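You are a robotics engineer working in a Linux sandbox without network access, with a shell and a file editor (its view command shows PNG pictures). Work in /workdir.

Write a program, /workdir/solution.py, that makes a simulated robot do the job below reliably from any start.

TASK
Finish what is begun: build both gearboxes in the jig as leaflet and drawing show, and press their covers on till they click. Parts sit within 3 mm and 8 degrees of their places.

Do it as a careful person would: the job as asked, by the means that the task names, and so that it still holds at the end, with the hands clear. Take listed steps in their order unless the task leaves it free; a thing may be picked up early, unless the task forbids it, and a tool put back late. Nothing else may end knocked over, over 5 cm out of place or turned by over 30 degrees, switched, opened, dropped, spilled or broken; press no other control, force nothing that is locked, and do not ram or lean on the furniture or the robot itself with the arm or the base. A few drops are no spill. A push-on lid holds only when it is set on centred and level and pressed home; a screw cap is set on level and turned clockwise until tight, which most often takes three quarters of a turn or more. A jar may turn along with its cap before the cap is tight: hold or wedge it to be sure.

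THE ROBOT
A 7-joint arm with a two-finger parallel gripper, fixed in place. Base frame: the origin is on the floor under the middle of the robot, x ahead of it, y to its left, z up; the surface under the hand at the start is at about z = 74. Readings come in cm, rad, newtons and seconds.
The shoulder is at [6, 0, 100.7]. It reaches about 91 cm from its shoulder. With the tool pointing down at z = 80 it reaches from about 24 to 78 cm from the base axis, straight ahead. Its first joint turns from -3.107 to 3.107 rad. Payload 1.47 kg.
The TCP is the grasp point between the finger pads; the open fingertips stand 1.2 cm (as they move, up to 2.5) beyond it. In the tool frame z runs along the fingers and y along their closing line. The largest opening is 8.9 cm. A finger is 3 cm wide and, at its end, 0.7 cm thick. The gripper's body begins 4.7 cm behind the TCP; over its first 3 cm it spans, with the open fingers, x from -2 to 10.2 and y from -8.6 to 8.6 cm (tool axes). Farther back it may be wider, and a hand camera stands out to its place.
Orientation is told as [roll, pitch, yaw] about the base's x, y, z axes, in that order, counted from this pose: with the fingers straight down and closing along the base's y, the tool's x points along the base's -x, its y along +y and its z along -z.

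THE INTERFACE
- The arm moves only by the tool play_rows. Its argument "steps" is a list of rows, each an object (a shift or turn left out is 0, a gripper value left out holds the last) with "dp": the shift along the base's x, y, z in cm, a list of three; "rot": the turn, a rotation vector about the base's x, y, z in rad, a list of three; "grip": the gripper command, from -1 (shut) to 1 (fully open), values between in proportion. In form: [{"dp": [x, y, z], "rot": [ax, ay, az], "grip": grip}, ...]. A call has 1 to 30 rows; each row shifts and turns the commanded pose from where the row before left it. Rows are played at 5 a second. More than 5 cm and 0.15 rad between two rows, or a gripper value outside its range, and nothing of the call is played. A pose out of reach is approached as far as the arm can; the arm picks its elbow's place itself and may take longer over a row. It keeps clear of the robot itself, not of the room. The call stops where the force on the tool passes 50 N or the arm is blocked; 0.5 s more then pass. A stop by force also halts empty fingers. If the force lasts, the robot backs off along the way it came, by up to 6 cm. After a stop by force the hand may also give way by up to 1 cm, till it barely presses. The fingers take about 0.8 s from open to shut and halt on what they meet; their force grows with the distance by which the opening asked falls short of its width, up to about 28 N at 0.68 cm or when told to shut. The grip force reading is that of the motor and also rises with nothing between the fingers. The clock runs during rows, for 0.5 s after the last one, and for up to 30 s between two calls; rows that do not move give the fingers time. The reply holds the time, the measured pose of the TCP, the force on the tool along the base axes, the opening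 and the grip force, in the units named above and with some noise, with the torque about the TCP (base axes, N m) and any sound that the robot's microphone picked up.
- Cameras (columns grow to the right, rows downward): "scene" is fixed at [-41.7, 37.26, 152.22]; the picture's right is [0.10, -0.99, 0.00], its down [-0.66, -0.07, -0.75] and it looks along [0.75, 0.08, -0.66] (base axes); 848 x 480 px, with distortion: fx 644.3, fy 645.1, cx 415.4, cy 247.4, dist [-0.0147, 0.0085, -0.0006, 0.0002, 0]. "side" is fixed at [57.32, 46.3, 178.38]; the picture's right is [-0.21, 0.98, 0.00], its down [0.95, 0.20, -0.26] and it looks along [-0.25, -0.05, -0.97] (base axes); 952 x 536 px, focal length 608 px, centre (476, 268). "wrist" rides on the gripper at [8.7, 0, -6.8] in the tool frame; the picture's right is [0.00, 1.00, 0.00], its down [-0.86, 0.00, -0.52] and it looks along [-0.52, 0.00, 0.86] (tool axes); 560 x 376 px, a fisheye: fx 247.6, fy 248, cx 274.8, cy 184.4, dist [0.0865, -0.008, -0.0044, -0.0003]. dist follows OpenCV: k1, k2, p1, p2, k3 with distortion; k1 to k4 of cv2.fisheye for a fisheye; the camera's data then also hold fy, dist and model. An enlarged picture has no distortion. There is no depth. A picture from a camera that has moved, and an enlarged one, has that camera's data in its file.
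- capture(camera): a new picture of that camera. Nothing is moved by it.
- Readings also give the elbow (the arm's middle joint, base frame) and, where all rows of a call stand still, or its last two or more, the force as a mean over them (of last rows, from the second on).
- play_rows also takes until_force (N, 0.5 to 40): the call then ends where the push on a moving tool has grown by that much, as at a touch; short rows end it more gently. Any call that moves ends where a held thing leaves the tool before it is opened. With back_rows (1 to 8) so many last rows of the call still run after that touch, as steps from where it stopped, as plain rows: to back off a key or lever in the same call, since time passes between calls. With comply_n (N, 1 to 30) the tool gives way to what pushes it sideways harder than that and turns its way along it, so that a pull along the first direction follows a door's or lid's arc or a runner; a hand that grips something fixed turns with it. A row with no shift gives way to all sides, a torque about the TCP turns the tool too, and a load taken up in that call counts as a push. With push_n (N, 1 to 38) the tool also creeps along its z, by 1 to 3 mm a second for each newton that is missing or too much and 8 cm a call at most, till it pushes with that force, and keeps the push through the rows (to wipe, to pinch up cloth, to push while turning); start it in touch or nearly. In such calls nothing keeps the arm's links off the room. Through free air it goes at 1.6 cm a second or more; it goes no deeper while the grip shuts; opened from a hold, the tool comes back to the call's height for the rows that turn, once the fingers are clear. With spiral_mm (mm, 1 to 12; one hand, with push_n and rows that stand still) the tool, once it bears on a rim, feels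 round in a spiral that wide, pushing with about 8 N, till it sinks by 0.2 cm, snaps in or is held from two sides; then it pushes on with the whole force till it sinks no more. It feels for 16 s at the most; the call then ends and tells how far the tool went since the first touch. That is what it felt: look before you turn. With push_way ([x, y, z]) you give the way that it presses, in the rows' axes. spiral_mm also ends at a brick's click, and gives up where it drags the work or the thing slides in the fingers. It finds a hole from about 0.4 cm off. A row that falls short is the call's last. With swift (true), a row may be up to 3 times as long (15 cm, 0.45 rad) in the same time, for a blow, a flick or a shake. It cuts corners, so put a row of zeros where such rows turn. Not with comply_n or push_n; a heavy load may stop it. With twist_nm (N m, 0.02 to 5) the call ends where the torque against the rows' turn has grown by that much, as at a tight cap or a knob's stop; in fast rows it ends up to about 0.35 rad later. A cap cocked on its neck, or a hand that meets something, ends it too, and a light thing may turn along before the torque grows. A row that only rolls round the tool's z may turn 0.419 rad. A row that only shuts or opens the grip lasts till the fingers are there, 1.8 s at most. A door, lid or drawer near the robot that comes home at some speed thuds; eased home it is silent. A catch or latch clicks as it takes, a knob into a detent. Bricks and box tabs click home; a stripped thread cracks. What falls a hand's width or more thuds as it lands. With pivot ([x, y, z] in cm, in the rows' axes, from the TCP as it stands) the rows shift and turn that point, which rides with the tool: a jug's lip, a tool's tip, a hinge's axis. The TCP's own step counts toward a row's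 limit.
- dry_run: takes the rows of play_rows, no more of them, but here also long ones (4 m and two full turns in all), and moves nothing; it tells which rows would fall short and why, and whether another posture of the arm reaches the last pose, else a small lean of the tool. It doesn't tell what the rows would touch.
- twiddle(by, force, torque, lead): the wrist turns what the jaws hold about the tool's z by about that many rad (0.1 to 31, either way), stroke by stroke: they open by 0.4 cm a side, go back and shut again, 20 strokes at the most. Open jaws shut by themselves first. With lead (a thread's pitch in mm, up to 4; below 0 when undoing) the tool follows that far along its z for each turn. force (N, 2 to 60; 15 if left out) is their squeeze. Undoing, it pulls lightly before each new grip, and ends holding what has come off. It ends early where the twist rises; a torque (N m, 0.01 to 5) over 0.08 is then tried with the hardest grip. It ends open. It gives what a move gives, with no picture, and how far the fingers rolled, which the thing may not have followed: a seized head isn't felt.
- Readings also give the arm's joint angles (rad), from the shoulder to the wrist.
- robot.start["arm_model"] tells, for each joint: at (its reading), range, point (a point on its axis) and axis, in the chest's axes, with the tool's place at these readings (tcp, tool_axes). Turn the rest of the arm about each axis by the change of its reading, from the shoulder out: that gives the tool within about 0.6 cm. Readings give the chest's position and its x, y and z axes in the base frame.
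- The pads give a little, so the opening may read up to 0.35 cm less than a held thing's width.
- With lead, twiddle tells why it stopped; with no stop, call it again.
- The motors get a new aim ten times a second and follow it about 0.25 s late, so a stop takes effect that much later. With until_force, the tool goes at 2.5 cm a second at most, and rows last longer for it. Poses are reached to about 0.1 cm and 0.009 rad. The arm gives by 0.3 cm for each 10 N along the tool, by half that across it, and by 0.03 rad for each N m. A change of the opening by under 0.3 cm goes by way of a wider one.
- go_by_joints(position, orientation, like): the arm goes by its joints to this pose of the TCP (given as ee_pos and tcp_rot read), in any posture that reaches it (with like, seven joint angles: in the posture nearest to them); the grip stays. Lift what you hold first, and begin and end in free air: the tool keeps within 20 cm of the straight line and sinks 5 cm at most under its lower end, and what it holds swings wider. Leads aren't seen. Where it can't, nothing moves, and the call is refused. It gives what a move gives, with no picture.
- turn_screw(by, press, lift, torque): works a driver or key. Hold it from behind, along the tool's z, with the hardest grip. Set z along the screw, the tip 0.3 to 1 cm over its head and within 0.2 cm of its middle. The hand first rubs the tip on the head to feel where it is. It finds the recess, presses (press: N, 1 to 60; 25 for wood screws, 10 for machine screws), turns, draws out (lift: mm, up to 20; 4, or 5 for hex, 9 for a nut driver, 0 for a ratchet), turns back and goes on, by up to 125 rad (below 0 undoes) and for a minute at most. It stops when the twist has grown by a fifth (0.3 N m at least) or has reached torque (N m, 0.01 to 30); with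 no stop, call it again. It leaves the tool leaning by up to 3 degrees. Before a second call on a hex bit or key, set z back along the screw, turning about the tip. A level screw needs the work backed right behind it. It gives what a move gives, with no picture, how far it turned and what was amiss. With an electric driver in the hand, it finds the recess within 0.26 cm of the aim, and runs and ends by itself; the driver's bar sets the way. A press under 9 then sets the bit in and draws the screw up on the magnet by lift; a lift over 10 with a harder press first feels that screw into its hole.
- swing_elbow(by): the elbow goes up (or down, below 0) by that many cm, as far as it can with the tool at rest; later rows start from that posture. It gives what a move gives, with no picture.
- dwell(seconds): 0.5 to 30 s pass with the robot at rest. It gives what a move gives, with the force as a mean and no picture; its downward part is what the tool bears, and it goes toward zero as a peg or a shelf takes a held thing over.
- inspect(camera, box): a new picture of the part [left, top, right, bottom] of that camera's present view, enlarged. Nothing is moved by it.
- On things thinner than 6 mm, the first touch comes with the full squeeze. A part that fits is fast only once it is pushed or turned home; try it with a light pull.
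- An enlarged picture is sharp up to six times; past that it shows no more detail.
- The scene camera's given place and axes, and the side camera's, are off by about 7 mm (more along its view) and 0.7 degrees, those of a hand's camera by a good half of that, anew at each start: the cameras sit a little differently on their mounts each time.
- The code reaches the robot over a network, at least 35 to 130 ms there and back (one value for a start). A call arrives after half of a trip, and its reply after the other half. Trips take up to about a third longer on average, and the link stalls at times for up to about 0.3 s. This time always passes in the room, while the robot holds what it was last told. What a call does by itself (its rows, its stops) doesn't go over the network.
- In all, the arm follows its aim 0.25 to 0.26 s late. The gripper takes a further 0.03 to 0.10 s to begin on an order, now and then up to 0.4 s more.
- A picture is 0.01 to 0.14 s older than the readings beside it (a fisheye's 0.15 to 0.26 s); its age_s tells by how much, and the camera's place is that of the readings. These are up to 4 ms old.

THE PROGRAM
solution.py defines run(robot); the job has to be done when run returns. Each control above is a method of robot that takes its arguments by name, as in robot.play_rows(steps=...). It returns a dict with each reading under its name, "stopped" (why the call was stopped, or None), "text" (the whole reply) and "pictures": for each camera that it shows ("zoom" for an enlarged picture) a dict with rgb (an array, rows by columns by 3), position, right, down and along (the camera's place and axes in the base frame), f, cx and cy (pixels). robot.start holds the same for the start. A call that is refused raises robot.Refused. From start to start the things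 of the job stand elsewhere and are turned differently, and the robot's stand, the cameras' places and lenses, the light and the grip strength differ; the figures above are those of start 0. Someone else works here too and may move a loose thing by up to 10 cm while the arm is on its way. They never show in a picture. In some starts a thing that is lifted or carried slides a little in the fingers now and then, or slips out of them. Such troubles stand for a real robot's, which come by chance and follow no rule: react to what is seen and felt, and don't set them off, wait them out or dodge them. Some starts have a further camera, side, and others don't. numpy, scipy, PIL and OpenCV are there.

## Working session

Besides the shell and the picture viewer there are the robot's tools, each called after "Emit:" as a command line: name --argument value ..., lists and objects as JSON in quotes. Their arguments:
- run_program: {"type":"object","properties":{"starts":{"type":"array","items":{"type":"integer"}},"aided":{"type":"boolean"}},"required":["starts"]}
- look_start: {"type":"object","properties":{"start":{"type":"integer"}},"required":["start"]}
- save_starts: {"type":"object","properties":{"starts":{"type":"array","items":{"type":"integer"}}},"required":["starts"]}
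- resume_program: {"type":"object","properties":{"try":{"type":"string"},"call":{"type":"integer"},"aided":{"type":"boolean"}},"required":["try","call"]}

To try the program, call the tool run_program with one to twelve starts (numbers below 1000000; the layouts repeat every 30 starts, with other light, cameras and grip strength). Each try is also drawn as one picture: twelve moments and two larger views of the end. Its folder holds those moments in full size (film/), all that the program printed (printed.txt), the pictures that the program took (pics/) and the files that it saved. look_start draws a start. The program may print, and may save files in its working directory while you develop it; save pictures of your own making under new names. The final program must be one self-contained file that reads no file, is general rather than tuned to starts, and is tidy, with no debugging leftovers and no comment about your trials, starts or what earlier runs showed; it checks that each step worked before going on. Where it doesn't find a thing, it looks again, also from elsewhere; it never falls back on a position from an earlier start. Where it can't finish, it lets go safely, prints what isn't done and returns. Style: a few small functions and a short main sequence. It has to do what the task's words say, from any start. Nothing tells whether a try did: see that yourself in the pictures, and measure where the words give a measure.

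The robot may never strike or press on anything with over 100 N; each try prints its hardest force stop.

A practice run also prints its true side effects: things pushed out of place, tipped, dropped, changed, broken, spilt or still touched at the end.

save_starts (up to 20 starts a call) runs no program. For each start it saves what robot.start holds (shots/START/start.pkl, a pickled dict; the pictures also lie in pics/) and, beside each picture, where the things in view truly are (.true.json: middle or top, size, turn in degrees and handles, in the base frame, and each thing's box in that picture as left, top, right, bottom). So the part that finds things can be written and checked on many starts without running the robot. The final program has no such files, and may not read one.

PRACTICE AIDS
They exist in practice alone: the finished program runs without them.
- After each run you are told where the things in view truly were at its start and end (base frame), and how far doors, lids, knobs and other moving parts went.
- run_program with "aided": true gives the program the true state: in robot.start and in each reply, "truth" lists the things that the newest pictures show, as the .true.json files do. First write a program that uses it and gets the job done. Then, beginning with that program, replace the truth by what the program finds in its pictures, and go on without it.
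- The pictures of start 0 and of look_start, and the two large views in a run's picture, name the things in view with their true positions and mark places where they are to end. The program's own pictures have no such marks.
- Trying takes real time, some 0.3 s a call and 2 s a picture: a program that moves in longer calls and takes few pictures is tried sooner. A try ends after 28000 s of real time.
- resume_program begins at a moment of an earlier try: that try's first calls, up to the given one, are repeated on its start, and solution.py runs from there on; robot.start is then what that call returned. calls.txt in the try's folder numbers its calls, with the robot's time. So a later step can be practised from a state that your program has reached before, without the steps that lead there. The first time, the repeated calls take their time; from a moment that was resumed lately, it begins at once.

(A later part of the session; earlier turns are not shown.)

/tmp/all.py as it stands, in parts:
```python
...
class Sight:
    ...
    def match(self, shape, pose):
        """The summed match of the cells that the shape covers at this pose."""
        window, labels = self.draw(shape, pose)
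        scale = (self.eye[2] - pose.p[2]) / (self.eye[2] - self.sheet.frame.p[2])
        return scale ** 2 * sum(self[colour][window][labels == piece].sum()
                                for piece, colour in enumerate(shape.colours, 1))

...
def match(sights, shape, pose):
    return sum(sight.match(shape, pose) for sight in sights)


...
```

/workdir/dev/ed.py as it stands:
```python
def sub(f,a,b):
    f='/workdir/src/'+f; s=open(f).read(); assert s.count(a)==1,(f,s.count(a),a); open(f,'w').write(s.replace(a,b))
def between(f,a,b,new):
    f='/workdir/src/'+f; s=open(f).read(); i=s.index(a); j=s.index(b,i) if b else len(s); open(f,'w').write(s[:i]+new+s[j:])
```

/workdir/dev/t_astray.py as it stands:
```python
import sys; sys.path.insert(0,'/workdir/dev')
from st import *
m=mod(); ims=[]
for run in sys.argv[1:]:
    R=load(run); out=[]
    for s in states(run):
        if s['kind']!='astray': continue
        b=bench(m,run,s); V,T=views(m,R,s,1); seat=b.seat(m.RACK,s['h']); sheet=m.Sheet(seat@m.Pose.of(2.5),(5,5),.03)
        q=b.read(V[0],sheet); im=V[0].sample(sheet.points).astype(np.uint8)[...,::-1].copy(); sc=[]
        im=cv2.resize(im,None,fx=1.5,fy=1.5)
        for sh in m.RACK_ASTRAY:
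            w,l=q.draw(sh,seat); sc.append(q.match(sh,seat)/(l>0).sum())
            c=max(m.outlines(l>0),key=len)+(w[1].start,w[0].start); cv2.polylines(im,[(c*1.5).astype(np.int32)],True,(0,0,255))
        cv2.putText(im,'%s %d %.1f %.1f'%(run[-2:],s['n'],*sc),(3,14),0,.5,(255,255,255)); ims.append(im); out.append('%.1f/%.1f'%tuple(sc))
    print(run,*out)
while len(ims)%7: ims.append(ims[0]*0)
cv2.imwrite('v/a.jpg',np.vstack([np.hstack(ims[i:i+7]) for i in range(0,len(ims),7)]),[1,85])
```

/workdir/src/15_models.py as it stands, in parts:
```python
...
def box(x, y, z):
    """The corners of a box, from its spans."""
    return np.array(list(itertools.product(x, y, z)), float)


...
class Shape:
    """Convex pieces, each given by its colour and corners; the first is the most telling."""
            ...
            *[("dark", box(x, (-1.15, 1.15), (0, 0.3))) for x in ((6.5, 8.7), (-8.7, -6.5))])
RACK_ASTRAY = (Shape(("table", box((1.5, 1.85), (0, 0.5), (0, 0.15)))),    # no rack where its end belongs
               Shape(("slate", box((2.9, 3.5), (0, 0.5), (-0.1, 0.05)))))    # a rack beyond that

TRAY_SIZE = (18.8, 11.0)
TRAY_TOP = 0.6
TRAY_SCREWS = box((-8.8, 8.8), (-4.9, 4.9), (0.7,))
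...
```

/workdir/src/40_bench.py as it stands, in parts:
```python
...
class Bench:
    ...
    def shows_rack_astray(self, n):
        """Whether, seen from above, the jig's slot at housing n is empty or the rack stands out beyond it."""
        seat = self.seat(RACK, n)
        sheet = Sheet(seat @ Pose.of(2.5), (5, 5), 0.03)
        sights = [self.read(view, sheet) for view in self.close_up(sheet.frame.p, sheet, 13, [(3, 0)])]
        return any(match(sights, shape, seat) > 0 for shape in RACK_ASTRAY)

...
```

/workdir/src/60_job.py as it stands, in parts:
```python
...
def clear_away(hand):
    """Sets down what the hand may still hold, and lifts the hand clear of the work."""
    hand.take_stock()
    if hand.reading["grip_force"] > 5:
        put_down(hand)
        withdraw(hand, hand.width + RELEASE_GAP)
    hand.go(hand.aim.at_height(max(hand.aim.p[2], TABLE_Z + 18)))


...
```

Emit:
run_program --starts '[86,87,88,89,90,91,92,93]' --aided true

```text
start 86: the program ran to its end; ended at 1220 s after 838 calls; force stops 0; side effects: none; picture: runs/038_start86/film.png
truly, at the start (base frame, cm): housing half middle [50.1, 30.2, 75.4], turned -45.0 degrees; can motor middle [46.8, 21.4, 74.8], turned -39.0 degrees; crown wheel middle [33.0, 52.7, 75.6], turned -45.0 degrees; stop pawl middle [36.1, 49.6, 75.5], turned -45.0 degrees; step wheel middle [39.3, 46.4, 75.6], turned -45.0 degrees; cam wheel middle [42.4, 43.3, 75.6], turned -45.0 degrees; slide rack middle [40.5, 27.0, 74.3], turned -13.0 degrees; housing half middle [47.0, 27.1, 75.4], turned -45.0 degrees; can motor middle [28.9, 28.0, 74.8], turned 96.0 degrees; crown wheel middle [29.5, 49.1, 75.6], turned -45.0 degrees; stop pawl middle [32.6, 46.0, 75.5], turned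 -45.0 degrees; step wheel middle [35.7, 42.9, 75.6], turned -45.0 degrees; cam wheel middle [38.8, 39.8, 75.6], turned -45.0 degrees; slide rack middle [72.8, 12.8, 74.3], turned -134.0 degrees; housing cover middle [40.7, 15.0, 74.5], turned -11.0 degrees; housing cover middle [60.5, 28.7, 74.5], turned 127.0 degrees
truly, at the end (base frame, cm): housing half middle [50.2, 30.2, 75.4], turned -45.0 degrees; can motor middle [44.0, 29.8, 75.9], turned -45.0 degrees; crown wheel middle [49.0, 31.4, 75.8], turned -46.0 degrees; stop pawl middle [47.0, 26.9, 75.7], turned -45.0 degrees; step wheel middle [49.7, 30.7, 75.8], turned -45.0 degrees; cam wheel middle [47.6, 26.2, 75.8], turned -45.0 degrees; slide rack middle [49.8, 24.1, 75.4], turned -46.0 degrees; housing half middle [46.8, 27.1, 75.4], turned -45.0 degrees; can motor middle [47.6, 32.9, 75.9], turned -46.0 degrees; crown wheel middle [45.5, 28.3, 75.8], turned -45.0 degrees; stop pawl middle [50.4, 30.0, 75.7], turned -45.0 degrees; step wheel middle [46.2, 27.6, 75.8], turned -45.0 degrees; cam wheel middle [51.1, 29.3, 75.8], turned -45.0 degrees; slide rack middle [53.2, 27.2, 75.4], turned -46.0 degrees; housing cover middle [50.2, 30.2, 76.5], turned -45.0 degrees; housing cover middle [46.8, 27.1, 76.5], turned -45.0 degrees
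Both gearboxes are built, and their covers have clicked on.

start 87: the program ran to its end; ended at 1004 s after 753 calls; force stops 0; side effects: none; picture: runs/038_start87/film.png
truly, at the start (base frame, cm): housing half middle [46.6, 40.8, 75.4], turned -45.0 degrees; can motor middle [32.6, 26.5, 74.8], turned -103.0 degrees; crown wheel middle [29.5, 63.3, 75.6], turned -45.0 degrees; stop pawl middle [32.6, 60.2, 75.5], turned -45.0 degrees; step wheel middle [35.7, 57.1, 75.6], turned -45.0 degrees; cam wheel middle [38.8, 53.9, 75.6], turned -45.0 degrees; slide rack middle [47.5, 48.1, 74.3], turned -173.0 degrees; housing half middle [43.4, 37.7, 75.4], turned -45.0 degrees; can motor middle [60.8, 39.3, 74.8], turned -47.0 degrees; crown wheel middle [26.0, 59.7, 75.6], turned -45.0 degrees; stop pawl middle [29.1, 56.6, 75.5], turned -45.0 degrees; step wheel middle [32.2, 53.5, 75.6], turned -45.0 degrees; cam wheel middle [35.3, 50.4, 75.6], turned -45.0 degrees; slide rack middle [37.6, 30.2, 74.3], turned 84.0 degrees; housing cover middle [57.5, 27.2, 74.5], turned -61.0 degrees; housing cover middle [63.0, 12.4, 74.5], turned -37.0 degrees
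truly, at the end (base frame, cm): housing half middle [46.6, 40.9, 75.4], turned -45.0 degrees; can motor middle [43.9, 43.7, 75.9], turned -45.0 degrees; crown wheel middle [42.2, 39.0, 75.8], turned -46.0 degrees; stop pawl middle [43.6, 37.6, 75.7], turned -45.0 degrees; step wheel middle [42.9, 38.3, 75.8], turned -46.0 degrees; cam wheel middle [47.5, 40.0, 75.8], turned -44.0 degrees; slide rack middle [46.5, 34.6, 75.4], turned -45.0 degrees; housing half middle [43.5, 37.8, 75.4], turned -45.0 degrees; can motor middle [40.8, 40.5, 75.9], turned -45.0 degrees; crown wheel middle [45.4, 42.1, 75.8], turned -47.0 degrees; stop pawl middle [46.8, 40.7, 75.7], turned -45.0 degrees; step wheel middle [46.1, 41.4, 75.8], turned -45.0 degrees; cam wheel middle [44.3, 36.9, 75.8], turned -45.0 degrees; slide rack middle [49.6, 37.7, 75.4], turned -45.0 degrees; housing cover middle [43.5, 37.8, 76.5], turned -46.0 degrees; housing cover middle [46.6, 40.9, 76.5], turned -45.0 degrees
Both gearboxes are built, and their covers have clicked on.

start 88: the program ran to its end; ended at 1024 s after 762 calls; force stops 0; side effects: none; picture: runs/038_start88/film.png
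truly, at the start (base frame, cm): housing half middle [46.6, 33.7, 75.4], turned -45.0 degrees; can motor middle [18.0, 37.0, 74.8], turned 51.0 degrees; crown wheel middle [29.5, 56.2, 75.6], turned -45.0 degrees; stop pawl middle [32.6, 53.1, 75.5], turned -45.0 degrees; step wheel middle [35.7, 50.0, 75.6], turned -45.0 degrees; cam wheel middle [38.8, 46.9, 75.6], turned -45.0 degrees; slide rack middle [53.4, 38.9, 74.3], turned -92.0 degrees; housing half middle [43.4, 30.6, 75.4], turned -45.0 degrees; can motor middle [32.0, 37.2, 74.8], turned 157.0 degrees; crown wheel middle [26.0, 52.7, 75.6], turned -45.0 degrees; stop pawl middle [29.1, 49.6, 75.5], turned -45.0 degrees; step wheel middle [32.2, 46.5, 75.6], turned -45.0 degrees; cam wheel middle [35.3, 43.3, 75.6], turned -45.0 degrees; slide rack middle [63.0, 15.6, 74.3], turned 103.0 degrees; housing cover middle [33.5, 26.5, 74.5], turned -153.0 degrees; housing cover middle [43.5, 14.8, 74.5], turned 97.0 degrees
truly, at the end (base frame, cm): housing half middle [46.5, 33.9, 75.4], turned -45.0 degrees; can motor middle [40.8, 33.5, 75.9], turned -45.0 degrees; crown wheel middle [42.3, 32.0, 75.8], turned -45.0 degrees; stop pawl middle [46.7, 33.7, 75.7], turned -44.0 degrees; step wheel middle [43.0, 31.3, 75.8], turned -45.0 degrees; cam wheel middle [44.4, 29.8, 75.8], turned -44.0 degrees; slide rack middle [46.5, 27.6, 75.4], turned -45.0 degrees; housing half middle [43.5, 30.7, 75.4], turned -45.0 degrees; can motor middle [43.9, 36.7, 75.9], turned -45.0 degrees; crown wheel middle [45.3, 35.1, 75.8], turned -44.0 degrees; stop pawl middle [43.7, 30.6, 75.7], turned -45.0 degrees; step wheel middle [46.0, 34.4, 75.8], turned -45.0 degrees; cam wheel middle [47.4, 33.0, 75.8], turned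 -43.0 degrees; slide rack middle [49.6, 30.7, 75.4], turned -43.0 degrees; housing cover middle [46.5, 33.9, 76.5], turned -45.0 degrees; housing cover middle [43.5, 30.7, 76.5], turned -45.0 degrees
Both gearboxes are built, and their covers have clicked on.

start 89: the program ran to its end; ended at 1454 s after 987 calls; force stops 0; side effects: none; picture: runs/038_start89/film.png
truly, at the start (base frame, cm): housing half middle [50.1, 37.2, 75.4], turned -45.0 degrees; can motor middle [46.2, 53.9, 74.8], turned -104.0 degrees; crown wheel middle [33.0, 59.7, 75.6], turned -45.0 degrees; stop pawl middle [36.1, 56.6, 75.5], turned -45.0 degrees; step wheel middle [39.3, 53.5, 75.6], turned -45.0 degrees; cam wheel middle [42.4, 50.4, 75.6], turned -45.0 degrees; slide rack middle [35.0, 28.5, 74.3], turned 13.0 degrees; housing half middle [47.0, 34.1, 75.4], turned -45.0 degrees; can motor middle [56.2, 39.0, 74.8], turned -124.0 degrees; crown wheel middle [29.5, 56.2, 75.6], turned -45.0 degrees; stop pawl middle [32.6, 53.1, 75.5], turned -45.0 degrees; step wheel middle [35.7, 50.0, 75.6], turned -45.0 degrees; cam wheel middle [38.8, 46.9, 75.6], turned -45.0 degrees; slide rack middle [73.1, 19.9, 74.3], turned -116.0 degrees; housing cover middle [53.6, 21.6, 74.5], turned 71.0 degrees; housing cover middle [66.0, 28.6, 74.5], turned 88.0 degrees
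truly, at the end (base frame, cm): housing half middle [50.2, 37.2, 75.4], turned -45.0 degrees; can motor middle [44.4, 36.9, 75.9], turned -45.0 degrees; crown wheel middle [45.9, 35.3, 75.8], turned -45.0 degrees; stop pawl middle [50.4, 37.1, 75.7], turned -44.0 degrees; step wheel middle [49.7, 37.8, 75.8], turned -46.0 degrees; cam wheel middle [48.0, 33.3, 75.8], turned -45.0 degrees; slide rack middle [50.1, 31.1, 75.4], turned -44.0 degrees; housing half middle [47.1, 34.2, 75.4], turned -45.0 degrees; can motor middle [47.5, 40.0, 75.9], turned -45.0 degrees; crown wheel middle [49.0, 38.4, 75.8], turned -46.0 degrees; stop pawl middle [47.3, 34.0, 75.7], turned -45.0 degrees; step wheel middle [46.6, 34.7, 75.8], turned -45.0 degrees; cam wheel middle [51.1, 36.4, 75.8], turned -45.0 degrees; slide rack middle [53.2, 34.2, 75.4], turned -44.0 degrees; housing cover middle [47.1, 34.2, 76.5], turned -45.0 degrees; housing cover middle [50.2, 37.2, 76.5], turned -45.0 degrees
Both gearboxes are built, and their covers have clicked on.

start 90: the program ran to its end; ended at 1043 s after 736 calls; force stops 0; side effects: none; picture: runs/038_start90/film.png
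truly, at the start (base frame, cm): housing half middle [36.0, 37.2, 75.4], turned -45.0 degrees; can motor middle [13.8, 33.8, 74.8], turned 77.0 degrees; crown wheel middle [18.9, 59.7, 75.6], turned -45.0 degrees; stop pawl middle [22.0, 56.6, 75.5], turned -45.0 degrees; step wheel middle [25.1, 53.5, 75.6], turned -45.0 degrees; cam wheel middle [28.2, 50.4, 75.6], turned -45.0 degrees; slide rack middle [20.3, 36.7, 74.3], turned -49.0 degrees; housing half middle [32.8, 34.1, 75.4], turned -45.0 degrees; can motor middle [39.3, 17.6, 74.8], turned -145.0 degrees; crown wheel middle [15.4, 56.2, 75.6], turned -45.0 degrees; stop pawl middle [18.5, 53.1, 75.5], turned -45.0 degrees; step wheel middle [21.6, 50.0, 75.6], turned -45.0 degrees; cam wheel middle [24.7, 46.9, 75.6], turned -45.0 degrees; slide rack middle [37.4, 44.1, 74.3], turned -121.0 degrees; housing cover middle [26.6, 26.8, 74.5], turned -8.0 degrees; housing cover middle [44.6, 6.4, 74.5], turned -58.0 degrees
truly, at the end (base frame, cm): housing half middle [36.0, 37.2, 75.4], turned -45.0 degrees; can motor middle [33.2, 39.9, 75.9], turned -44.0 degrees; crown wheel middle [34.7, 38.4, 75.8], turned -45.0 degrees; stop pawl middle [33.2, 33.9, 75.7], turned -45.0 degrees; step wheel middle [35.4, 37.7, 75.8], turned -45.0 degrees; cam wheel middle [33.8, 33.2, 75.8], turned -45.0 degrees; slide rack middle [35.9, 31.1, 75.4], turned -45.0 degrees; housing half middle [33.0, 34.1, 75.4], turned -45.0 degrees; can motor middle [30.3, 36.9, 75.9], turned -45.0 degrees; crown wheel middle [31.8, 35.4, 75.8], turned -46.0 degrees; stop pawl middle [36.1, 37.0, 75.7], turned -45.0 degrees; step wheel middle [32.5, 34.6, 75.8], turned -45.0 degrees; cam wheel middle [36.8, 36.3, 75.8], turned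 -45.0 degrees; slide rack middle [39.0, 34.2, 75.4], turned -44.0 degrees; housing cover middle [36.0, 37.2, 76.5], turned -44.0 degrees; housing cover middle [33.0, 34.1, 76.5], turned -45.0 degrees
Both gearboxes are built, and their covers have clicked on.

start 91: the program ran to its end; ended at 1037 s after 777 calls; force stops 0; side effects: none; picture: runs/038_start91/film.png
truly, at the start (base frame, cm): housing half middle [50.1, 23.1, 75.4], turned -45.0 degrees; can motor middle [48.9, 34.5, 74.8], turned 88.0 degrees; crown wheel middle [33.0, 45.6, 75.6], turned -45.0 degrees; stop pawl middle [36.1, 42.5, 75.5], turned -45.0 degrees; step wheel middle [39.3, 39.4, 75.6], turned -45.0 degrees; cam wheel middle [42.4, 36.3, 75.6], turned -45.0 degrees; slide rack middle [30.1, 27.0, 74.3], turned -97.0 degrees; housing half middle [47.0, 20.0, 75.4], turned -45.0 degrees; can motor middle [58.7, 20.8, 74.8], turned -33.0 degrees; crown wheel middle [29.5, 42.1, 75.6], turned -45.0 degrees; stop pawl middle [32.6, 39.0, 75.5], turned -45.0 degrees; step wheel middle [35.7, 35.8, 75.6], turned -45.0 degrees; cam wheel middle [38.8, 32.7, 75.6], turned -45.0 degrees; slide rack middle [50.1, 8.0, 74.3], turned 166.0 degrees; housing cover middle [64.0, 10.6, 74.5], turned -126.0 degrees; housing cover middle [39.1, 12.9, 74.5], turned 178.0 degrees
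truly, at the end (base frame, cm): housing half middle [50.1, 23.2, 75.4], turned -45.0 degrees; can motor middle [47.4, 26.0, 75.9], turned -44.0 degrees; crown wheel middle [48.9, 24.5, 75.8], turned -46.0 degrees; stop pawl middle [47.2, 19.9, 75.7], turned -45.0 degrees; step wheel middle [49.7, 23.8, 75.8], turned -45.0 degrees; cam wheel middle [51.1, 22.4, 75.8], turned -44.0 degrees; slide rack middle [50.0, 17.1, 75.4], turned -45.0 degrees; housing half middle [47.0, 20.1, 75.4], turned -45.0 degrees; can motor middle [44.4, 22.8, 75.9], turned -45.0 degrees; crown wheel middle [45.8, 21.3, 75.8], turned -45.0 degrees; stop pawl middle [50.3, 23.1, 75.7], turned -45.0 degrees; step wheel middle [46.5, 20.6, 75.8], turned -44.0 degrees; cam wheel middle [47.9, 19.2, 75.8], turned -45.0 degrees; slide rack middle [53.2, 20.1, 75.4], turned -45.0 degrees; housing cover middle [50.1, 23.2, 76.5], turned -45.0 degrees; housing cover middle [47.0, 20.1, 76.5], turned -46.0 degrees
Both gearboxes are built, and their covers have clicked on.

start 92: the program ran to its end; ended at 1077 s after 770 calls; force stops 0; side effects: none; picture: runs/038_start92/film.png
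truly, at the start (base frame, cm): housing half middle [43.0, 37.2, 75.4], turned -45.0 degrees; can motor middle [23.2, 30.1, 74.8], turned -24.0 degrees; crown wheel middle [26.0, 59.8, 75.6], turned -45.0 degrees; stop pawl middle [29.1, 56.6, 75.5], turned -45.0 degrees; step wheel middle [32.2, 53.5, 75.6], turned -45.0 degrees; cam wheel middle [35.3, 50.4, 75.6], turned -45.0 degrees; slide rack middle [47.0, 41.3, 74.3], turned 100.0 degrees; housing half middle [39.9, 34.1, 75.4], turned -45.0 degrees; can motor middle [30.8, 40.5, 74.8], turned -40.0 degrees; crown wheel middle [22.4, 56.2, 75.6], turned -45.0 degrees; stop pawl middle [25.5, 53.1, 75.5], turned -45.0 degrees; step wheel middle [28.6, 50.0, 75.6], turned -45.0 degrees; cam wheel middle [31.7, 46.9, 75.6], turned -45.0 degrees; slide rack middle [29.9, 34.3, 74.3], turned -164.0 degrees; housing cover middle [53.8, 10.4, 74.5], turned -111.0 degrees; housing cover middle [43.5, 15.4, 74.5], turned 16.0 degrees
truly, at the end (base frame, cm): housing half middle [43.2, 37.3, 75.4], turned -45.0 degrees; can motor middle [40.5, 39.9, 75.9], turned -45.0 degrees; stop pawl middle [40.2, 34.0, 75.7], turned -45.0 degrees; step wheel middle [39.5, 34.7, 75.8], turned -45.0 degrees; cam wheel middle [44.0, 36.4, 75.8], turned -45.0 degrees; slide rack middle [42.9, 31.1, 75.4], turned -45.0 degrees; housing half middle [40.0, 34.2, 75.4], turned -45.0 degrees; can motor middle [37.4, 36.9, 75.9], turned -45.0 degrees; crown wheel middle [38.8, 35.4, 75.8], turned -46.0 degrees; stop pawl middle [43.3, 37.1, 75.7], turned -44.0 degrees; step wheel middle [42.6, 37.8, 75.8], turned -45.0 degrees; cam wheel middle [40.9, 33.3, 75.8], turned -45.0 degrees; slide rack middle [46.1, 34.2, 75.4], turned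 -45.0 degrees; housing cover middle [40.0, 34.2, 76.5], turned -45.0 degrees; housing cover middle [43.2, 37.3, 76.5], turned -45.0 degrees; gearbox drawing middle [75.3, 36.8, 87.3], turned -48.0 degrees
Both gearboxes are built, and their covers have clicked on.

start 93: the program ran to its end; ended at 1218 s after 865 calls; force stops 0; side effects: none; picture: runs/038_start93/film.png
truly, at the start (base frame, cm): housing half middle [46.8, -9.1, 75.4], turned -90.0 degrees; can motor middle [39.8, 10.6, 74.8], turned 126.0 degrees; crown wheel middle [50.6, 18.9, 75.6], turned -90.0 degrees; stop pawl middle [50.6, 14.5, 75.5], turned -90.0 degrees; step wheel middle [50.6, 10.1, 75.6], turned -90.0 degrees; cam wheel middle [50.6, 5.7, 75.6], turned -90.0 degrees; slide rack middle [39.9, -33.9, 74.3], turned -178.0 degrees; housing half middle [42.4, -9.1, 75.4], turned -90.0 degrees; can motor middle [50.9, 0.2, 74.8], turned -122.0 degrees; crown wheel middle [45.6, 18.9, 75.6], turned -90.0 degrees; stop pawl middle [45.6, 14.5, 75.5], turned -90.0 degrees; step wheel middle [45.6, 10.1, 75.6], turned -90.0 degrees; cam wheel middle [45.6, 5.7, 75.6], turned -90.0 degrees; slide rack middle [34.3, -25.7, 74.3], turned 5.0 degrees; housing cover middle [32.2, -15.4, 74.5], turned 125.0 degrees; housing cover middle [35.7, 1.4, 74.5], turned 63.0 degrees
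truly, at the end (base frame, cm): housing half middle [46.9, -9.0, 75.4], turned -90.0 degrees; can motor middle [42.5, -5.3, 75.9], turned -90.0 degrees; crown wheel middle [42.4, -7.4, 75.8], turned -90.0 degrees; stop pawl middle [46.9, -9.3, 75.7], turned -90.0 degrees; step wheel middle [46.9, -8.4, 75.8], turned -90.0 degrees; cam wheel middle [46.9, -10.3, 75.8], turned -89.0 degrees; slide rack middle [42.5, -13.4, 75.4], turned -90.0 degrees; housing half middle [42.5, -9.2, 75.4], turned -90.0 degrees; can motor middle [46.9, -5.2, 75.9], turned -89.0 degrees; crown wheel middle [46.9, -7.4, 75.8], turned -90.0 degrees; stop pawl middle [42.4, -9.4, 75.7], turned -91.0 degrees; step wheel middle [42.5, -8.5, 75.8], turned -90.0 degrees; cam wheel middle [42.4, -10.4, 75.8], turned -90.0 degrees; slide rack middle [46.8, -13.4, 75.4], turned -90.0 degrees; housing cover middle [46.9, -9.0, 76.5], turned -90.0 degrees; housing cover middle [42.5, -9.2, 76.5], turned -90.0 degrees
Both gearboxes are built, and their covers have clicked on.
```

```bash
cd /workdir; python3 dev/brief.py runs/038_*; ls runs/038_start86 runs/038_start86/film; cat runs/038_start86/printed.txt; grep -h "rack seen\|ASTRAY" runs/038_*/log.txt | sed 's/.*seen . //; s/ h[-0-9.]* rac//' | tr '\n' ' '; echo; grep -h "measure step\|measure cam" runs/038_*/log.txt | grep -o "like [0-9.]*" | sort | uniq -c | head -8
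```

```text
== 038_start86 [838 1220s] end 49 Both gearboxes are built, and their covers have clicked on.
    moto1 113:stage | crow1 268:hi0.13 277:sqT | cove0 713:touch 732:touch | cove1 782:ERR0.4 835:touch
== 038_start87 [753 1004s] end 46 Both gearboxes are built, and their covers have clicked on.
    
== 038_start88 [762 1024s] end 47 Both gearboxes are built, and their covers have clicked on.
    
== 038_start89 [987 1454s] end 66 Both gearboxes are built, and their covers have clicked on.
    moto0 73:stage 109:touch 111:sweep | crow0 217:hi0.16 226:sqT 257:far 257:stage 264:PICK FAILED 273:stage 307:stage | crow1 399:hi0.16 408:sqT 428:hi0.18 437:sqT | cove0 861:touch 880:touch | cove1 930:ERR0.4 975:touch 984:touch
== 038_start90 [736 1043s] end 48 Both gearboxes are built, and their covers have clicked on.
    rack0 464:stage | cove1 705:touch 724:touch
== 038_start91 [777 1037s] end 49 Both gearboxes are built, and their covers have clicked on.
    moto1 110:stage | cove0 669:touch
== 038_start92 [770 1077s] end 49 Both gearboxes are built, and their covers have clicked on.
    moto1 111:stage | cove0 648:touch 667:touch | cove1 739:touch 758:touch
== 038_start93 [865 1218s] end 52 Both gearboxes are built, and their covers have clicked on.
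    moto0 78:stage 97:touch 125:touch | moto1 150:stage | cove0 761:touch | cove1 834:touch 853:touch
runs/038_start86:
calls.txt
film
film.png
ground.npz
log.txt
pics
printed.txt
rec.pkl
solution.py
states.pkl

runs/038_start86/film:
00_0s.png
01_48s.png
02_113s.png
03_197s.png
04_313s.png
05_481s.png
06_698s.png
07_860s.png
08_1038s.png
09_1075s.png
10_1191s.png
11_1220s.png
Both gearboxes are built, and their covers have clicked on.
[-0.91 -1.  ](-0.07,-0.00,z1.4,-1d) [-0.95 -1.  ](-0.07,-0.00,z1.4,-1d) [-1. -1.](-0.14,0.07,z1.4,-1d) [-0.11 -1.  ](-0.07,0.14,z1.4,0d) [-1. -1.](0.14,-0.07,z1.4,0d) [-0.77 -1.  ](0.07,-0.14,z1.4,0d) [-0.82 -1.  ](0.07,-0.14,z1.4,0d) [-1. -1.](0.14,-0.07,z1.4,0d) [-0.98 -1.  ](0.07,-0.14,z1.4,0d) [-0.94 -1.  ](0.07,-0.14,z1.4,0d) [-1. -1.](0.14,-0.07,z1.4,0d) [-0.87 -1.  ](0.00,-0.07,z1.4,0d) [-0.81 -1.  ](0.00,-0.07,z1.4,0d) [-1. -1.](0.22,-0.14,z1.4,2d) [-0.81 -1.  ](0.14,-0.07,z1.4,3d) [-0.86 -1.  ](0.14,-0.07,z1.4,2d) [-0.79 -1.  ](-0.07,0.00,z1.4,1d) [-0.74 -1.  ](0.00,-0.07,z1.4,1d) [-0.75 -1.  ](0.00,-0.07,z1.4,0d) [-0.76 -1.  ](0.00,-0.07,z1.4,0d) [-0.97 -1.  ](-0.07,0.01,z1.4,0d) [-0.99 -1.  ](-0.07,0.01,z1.4,1d) [-0.99 -1.  ](0.00,-0.07,z1.4,0d) [-0.96 -1.  ](-0.14,-0.07,z1.4,0d) [-1. -1.](0.14,-0.07,z1.4,0d) [-0.81 -1.  ](0.07,0.00,z1.4,0d) [-0.8 -1. ](0.07,0.00,z1.4,0d) [-0.64 -1.  ](-0.07,0.00,z1.4,0d) [-0.56 -1.  ](-0.07,0.00,z1.4,0d) [-0.89 -1.  ](0.00,-0.07,z1.4,0d) [-0.82 -1.  ](-0.07,-0.14,z1.4,0d) [-0.91 -1.  ](-0.07,-0.14,z1.4,0d) [-0.91 -1.  ](-0.07,-0.14,z1.4,0d) [-1. -1.](0.09,-0.10,z1.4,0d) [-0.9 -1. ](0.09,-0.10,z1.4,0d) [-0.87 -1.  ](0.09,-0.10,z1.4,0d) [-0.56 -1.  ](-0.11,0.00,z1.4,0d) [-0.73 -1.  ](-0.11,0.00,z1.4,0d) 
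      1 like 0.23
      1 like 0.25
      1 like 0.27
      2 like 0.28
      1 like 0.29
      2 like 0.32
      1 like 0.33
      2 like 0.34
```

```bash
cd /workdir && python3 dev/t_astray.py runs/038_start86 runs/038_start92 runs/038_start93; sed -n '/install crown wheel 0/,/install crown wheel 1/p' runs/038_start89/log.txt | cut -c1-170;  sed -n '/install cover 1/,$p' runs/038_start86/log.txt | cut -c1-150 | grep -v felt
```

```text
runs/038_start86 -0.9/-1.0 -1.0/-1.0 -1.0/-1.0 -0.1/-1.0
runs/038_start92 -0.9/-1.0 -0.8/-1.0 -0.9/-1.0 -0.9/-1.0
runs/038_start93 -1.0/-1.0 -0.9/-1.0 -0.9/-1.0 -0.6/-1.0 -0.7/-1.0
[189 300s] install crown wheel 0
[198 313s]   measure crown wheel [27.91 -6.11  1.61] y-179 tilt 1 like 0.66 0s err 0.1 z1.6 t90
[217 343s]   FELT HIGH crown wheel 0.16
[226 353s]   measure crown wheel [1.56 2.16 2.04] y173 tilt 8 like 0.69 0s err 0.0 z2.0 t98
[226 353s]   housing [-0.27  2.07  0.  ] y-180 0.1 err [-0.06  0.  ]
[226 353s]   SQUARE True
[248 385s]   felt crown wheel 0.04
[257 395s]   measure crown wheel [0.74 2.06 2.04] y-121 tilt 49 like 0.79 2s err 0.1 z2.0 t140
[257 395s]   housing [-0.22  2.01  0.  ] y-180 0.1 err [-0.04 -0.01]
[257 395s]   NOT NEAR crown wheel [ 0.78 -0.05  0.24] [-45. -25.  55.]
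[257 395s] STAGE crown wheel  w 0.19 pick [0.84 2.   2.72] y149 [0. 0.] release [27.93 -5.65  2.36] y90 [ 0. 50.] tilt 1
[264 410s]   PICK FAILED 1.23 0.1913417161825449
[264 410s]   DROPPED crown wheel [0.74 2.06 2.04] y-121
[273 420s]   measure crown wheel [0.98 1.98 2.03] y-95 tilt 47 like 0.77 2s err 0.1 z2.0 t140
[273 420s]   housing [-0.26  2.03  0.  ] y-180 0.2 err [ 0.   -0.03]
[273 420s] STAGE crown wheel  w 0.18 pick [-0.8   2.14  3.5 ] y-5 [ 0. 45.] release [-3.06  9.62  0.55] y-5 [0. 0.] tilt 2
[297 470s]   unwind [0.604, 0.15, 0.028, 2.058, -0.01, 0.932, -1.716]
[307 485s]   measure crown wheel [-1.07  9.34  0.49] y-94 tilt 22 like 0.61 2s err 0.0 z0.5 t68
[307 485s] STAGE crown wheel  w 1.40 pick [-1.32  9.36  0.17] y-4 [0. 0.] release [27.93 -6.44  1.44] y90 [ 0. 20.] tilt 2
[336 531s]   measure crown wheel [27.89 -6.14  1.57] y-2 tilt 2 like 0.70 0s err 0.1 z1.6 t90
[361 576s]   felt crown wheel 0.01
[370 586s]   measure crown wheel [1.49 2.02 1.89] y-180 tilt 1 like 0.70 0s err 0.1 z1.8 t90
[370 586s]   housing [-0.18  2.07  0.  ] y180 -0.1 err [-0.01 -0.  ]
[370 586s]   near crown wheel [0.06 0.05 0.09] [-1. -0.  0.]
[370 586s] install crown wheel 1
[740 1075s] install cover 1
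[773 1123s]   housing [ 0.13 -2.21  0.  ] y-0 -0.1 err [-0.04 -0.03]
[782 1138s]   measure cover [8.37 8.44 0.12] y172 tilt 16 like 0.88 0s err 0.4 z0.5 t0
[813 1190s]   rack seen 1 [-1. -1.] h0.17 rac(-0.14,0.07,z1.4,-1d)
[815 1190s]   SLID 1 0.5 h0.17 rac(-0.07,-0.00,z1.4,0d) cov(0.00,0.00,z2.6,0d) => h0.17 rac(-0.14,0.07,z1.4,-1d)
[818 1197s]    # stopped in row 14: the force on the tool changed by as much as was asked; the commanded pose now lies on the row's line, as far along
[819 1198s]   pressed ['heard: snap']
[832 1213s]   rack seen 1 [-0.11 -1.  ] h-0.11 rac(-0.07,0.14,z1.4,0d)
[834 1213s]   SLID 1 0.5 h0.24 rac(-0.07,-0.00,z1.4,0d) cov(0.00,0.00,z2.5,0d) => h-0.11 rac(-0.07,0.14,z1.4,0d)
[835 1216s]    # stopped in row 8: the force on the tool changed by as much as was asked; the commanded pose now lies on the row's line, as far along 
[838 1220s] end 49
```

View /workdir/v/a.jpg

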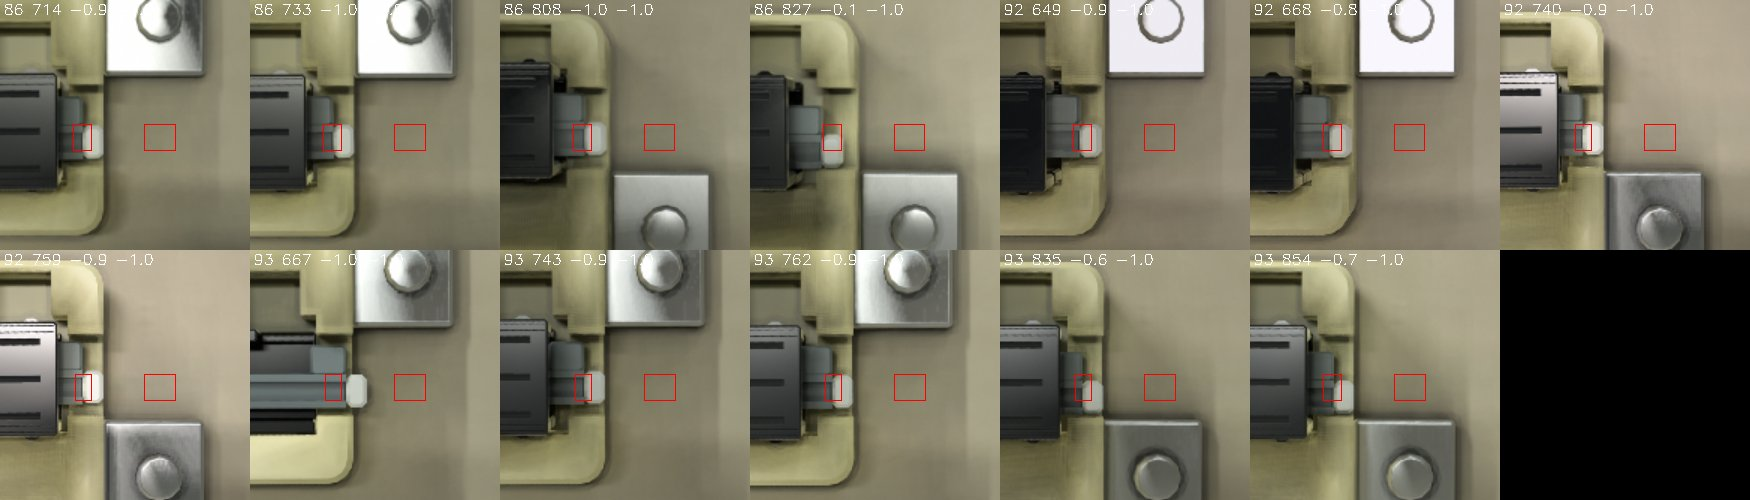

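```bash
cd /workdir && cat > /tmp/e.py <<'E'
import sys; sys.path.insert(0,'/workdir/dev')
from ed import *
between('15_models.py','RACK_ASTRAY =','\nTRAY_SIZE','''RACK_ASTRAY = (Shape(("table", box((1.5, 1.85), (0, 0.5), (0, 0.15)))),    # no rack where its end belongs
               Shape(("slate", box((2.9, 3.4), (0, 0.5), (-0.1, 0.05)))))  # a rack beyond that
''')
sub('40_bench.py','any(match(sights, shape, seat) > 0 for shape in RACK_ASTRAY)','any(match(sights, shape, seat) > 110 for shape in RACK_ASTRAY)')
sub('60_job.py','''    if hand.reading["grip_force"] > 5:''','''    if hand.reading["grip_force"] > 5 and hand.width > 0.1:''')
E
python3 /tmp/e.py; awk 'length>120{print FILENAME": "FNR}' src/*.py; sed -i 's/sc.append(q.match(sh,seat)\/(l>0).sum())/sc.append(q.match(sh,seat))/; s/%.1f\/%.1f/%.0f\/%.0f/' dev/t_astray.py; python3 dev/t_astray.py runs/037_start{79,81,84} runs/038_start86; cat src/20_calibrate.py; python3 -m pyflakes --version 2>/dev/null
```

```text
runs/037_start79 -197/-324 -146/-324
runs/037_start81 -142/230 -228/-324 -211/-324 -216/-324 -234/-324 -234/-324
runs/037_start84 233/-323 -199/-323 -187/-323 -160/-323 -197/-323
runs/038_start86 -212/-324 -223/-324 -233/-324 -26/-324


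# ---------------------------------------------------------------- the tray, and the camera's place on the hand

def spot_tray(view):
    """The misfit and rough frame of the blue patch that is most like the tray."""
    sheet = Sheet(Pose((40, 10, TABLE_Z + TRAY_TOP)), (110, 170), 0.3)
    blue = ndimage.binary_closing(blueness(view.sample(sheet.points)) > 0.38)
    best = (np.inf, None)
    for outline in outlines(blue):
        middle, length, width, turn = long_box(outline)
        misfit = np.abs(np.array([length, width]) * sheet.step / TRAY_SIZE - 1).sum()
        misfit += 1 - cv2.contourArea(outline) / max(length * width, 1)
        if misfit < best[0]:
            frame = sheet.pose(middle, turn).at_height(TABLE_Z)
            faces_robot = frame.R[:, 1] @ (frame.p - SHOULDER) < 0
            best = (misfit, frame @ Pose.of(yaw=np.pi * faces_robot))
    return best


def screw_pixels(view, tray, slack):
    """Pairs of a screw's place on the tray and its pixel, for the screws that show clearly."""
    sheet = Sheet(tray.shifted(TRAY_SCREWS[0, 2] * UP), np.add(TRAY_SIZE, 5), 0.025)
    blue = cv2.GaussianBlur(blueness(view.sample(sheet.points)), None, 1)
    labels, _ = ndimage.label(blue < np.median(blue[blue > 0.38]) - 0.25)
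    pairs = []
    for label, area in enumerate(np.bincount(labels.ravel()) * sheet.step ** 2):
        if 0.2 < area < 0.55:
            middle, axes, _ = cv2.fitEllipse(cv2.convexHull(outlines(labels == label)[0]))
            spot = sheet.pose(middle).p
            gaps = np.linalg.norm(tray(TRAY_SCREWS) - spot, axis=1)
            if gaps.min() < slack and max(axes) < 1.35 * min(axes):
                pairs.append((TRAY_SCREWS[gaps.argmin()], view.project(spot)))
    return pairs


def solve_mount(pictures, rough):
    """The hand camera's true place on its mount and the tray's frame, from pictures of its screws."""
    def unpack(x):
        return Pose().nudged(x[:6]), rough @ Pose.of(x[6], x[7], yaw=x[8])

    def misses(x):
        fix, tray = unpack(x)
        return np.concatenate([x[:3], 60 * x[3:6], *(View(picture, fix).project(tray(screw)) - pixel
                                                     for picture, screw, pixel in sightings)])

    best = np.zeros(9)
    for slack in (2.6, 0.7):
        fix, tray = unpack(best)
        sightings = [(picture, *pair) for picture in pictures for pair in screw_pixels(View(picture, fix), tray, slack)]
        best = least_squares(misses, best, loss="soft_l1").x
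    from_both_sides = len(sightings) > 1.3 * len(pictures)
    return unpack(best) if from_both_sides and np.median(np.abs(misses(best))) < 1.5 else None


def find_tray(hand):
    """The tray's rough frame: from the pictures of the start, or else from looks round the table."""
    views = [View(picture) for picture in hand.robot.start["pictures"].values()]
    for angle in np.radians((45, 0, 75, -35)):
        misfit, tray = min(map(spot_tray, views), key=lambda pair: pair[0])
        if misfit < 1.2:
            hand.go(Pose(tray((0, -5, 0))).at_height(hand.aim.p[2]), tray @ Pose.of(0, -2, 18))
            misfit, tray = spot_tray(hand.look())
            if misfit < 0.4:
                return tray
        hand.go(hand.aim.at_height(105), Pose.of(*SHOULDER[:2], yaw=angle) @ Pose.of(38, 0, 105, yaw=-np.pi / 2))
        views = [hand.look(), View(hand.robot.capture(camera="scene")["pictures"]["scene"])]
    raise Trouble("the tray of wheels wasn't found")


def calibrate(hand):
    """Looks at the tray's screws from both sides, corrects the hand camera, and gives the tray's frame."""
    tray, pictures = find_tray(hand), []
    for rise in (0, 2, 4):
        for yaw, way in ((np.pi, -1), (0, 1)):
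            hand.go(Pose(tray((8, -8, 14)), hand.aim.R), tray @ Pose.of(8, -8, 14, yaw=yaw))
            for x, (ahead, height) in itertools.product((-8.8 * way, 8.8 * way), ((0, 11), (6, 7))):
                hand.go(tray @ Pose.of(x + way * ahead, -1, height + rise, yaw=yaw))
                pictures.append(hand.zoom(tray(box((x - 0.8, x + 0.8), (-6.6, 6.6), (TRAY_TOP,)))).picture)
        solution = solve_mount(pictures, tray)
        if solution:
            hand.fix, tray = solution
            return tray
    raise Trouble("the tray's screws weren't seen well enough to set the hand camera by")
```

```bash
cd /workdir && cat src/*.py > solution.py && python3 -c "import solution" && grep -n "truth\|open(\|pickle\|print(" solution.py; cp solution.py dev/final_1345.py; rm -rf runs/037_*/pics runs/036_*/pics
```

```text
1331:        print("Both gearboxes are built, and their covers have clicked on.")
1333:        print(f"Stopped, as {trouble}. Not done:", ", ".join(f"{kind.name} {n + 1}" for kind, n in steps))
```

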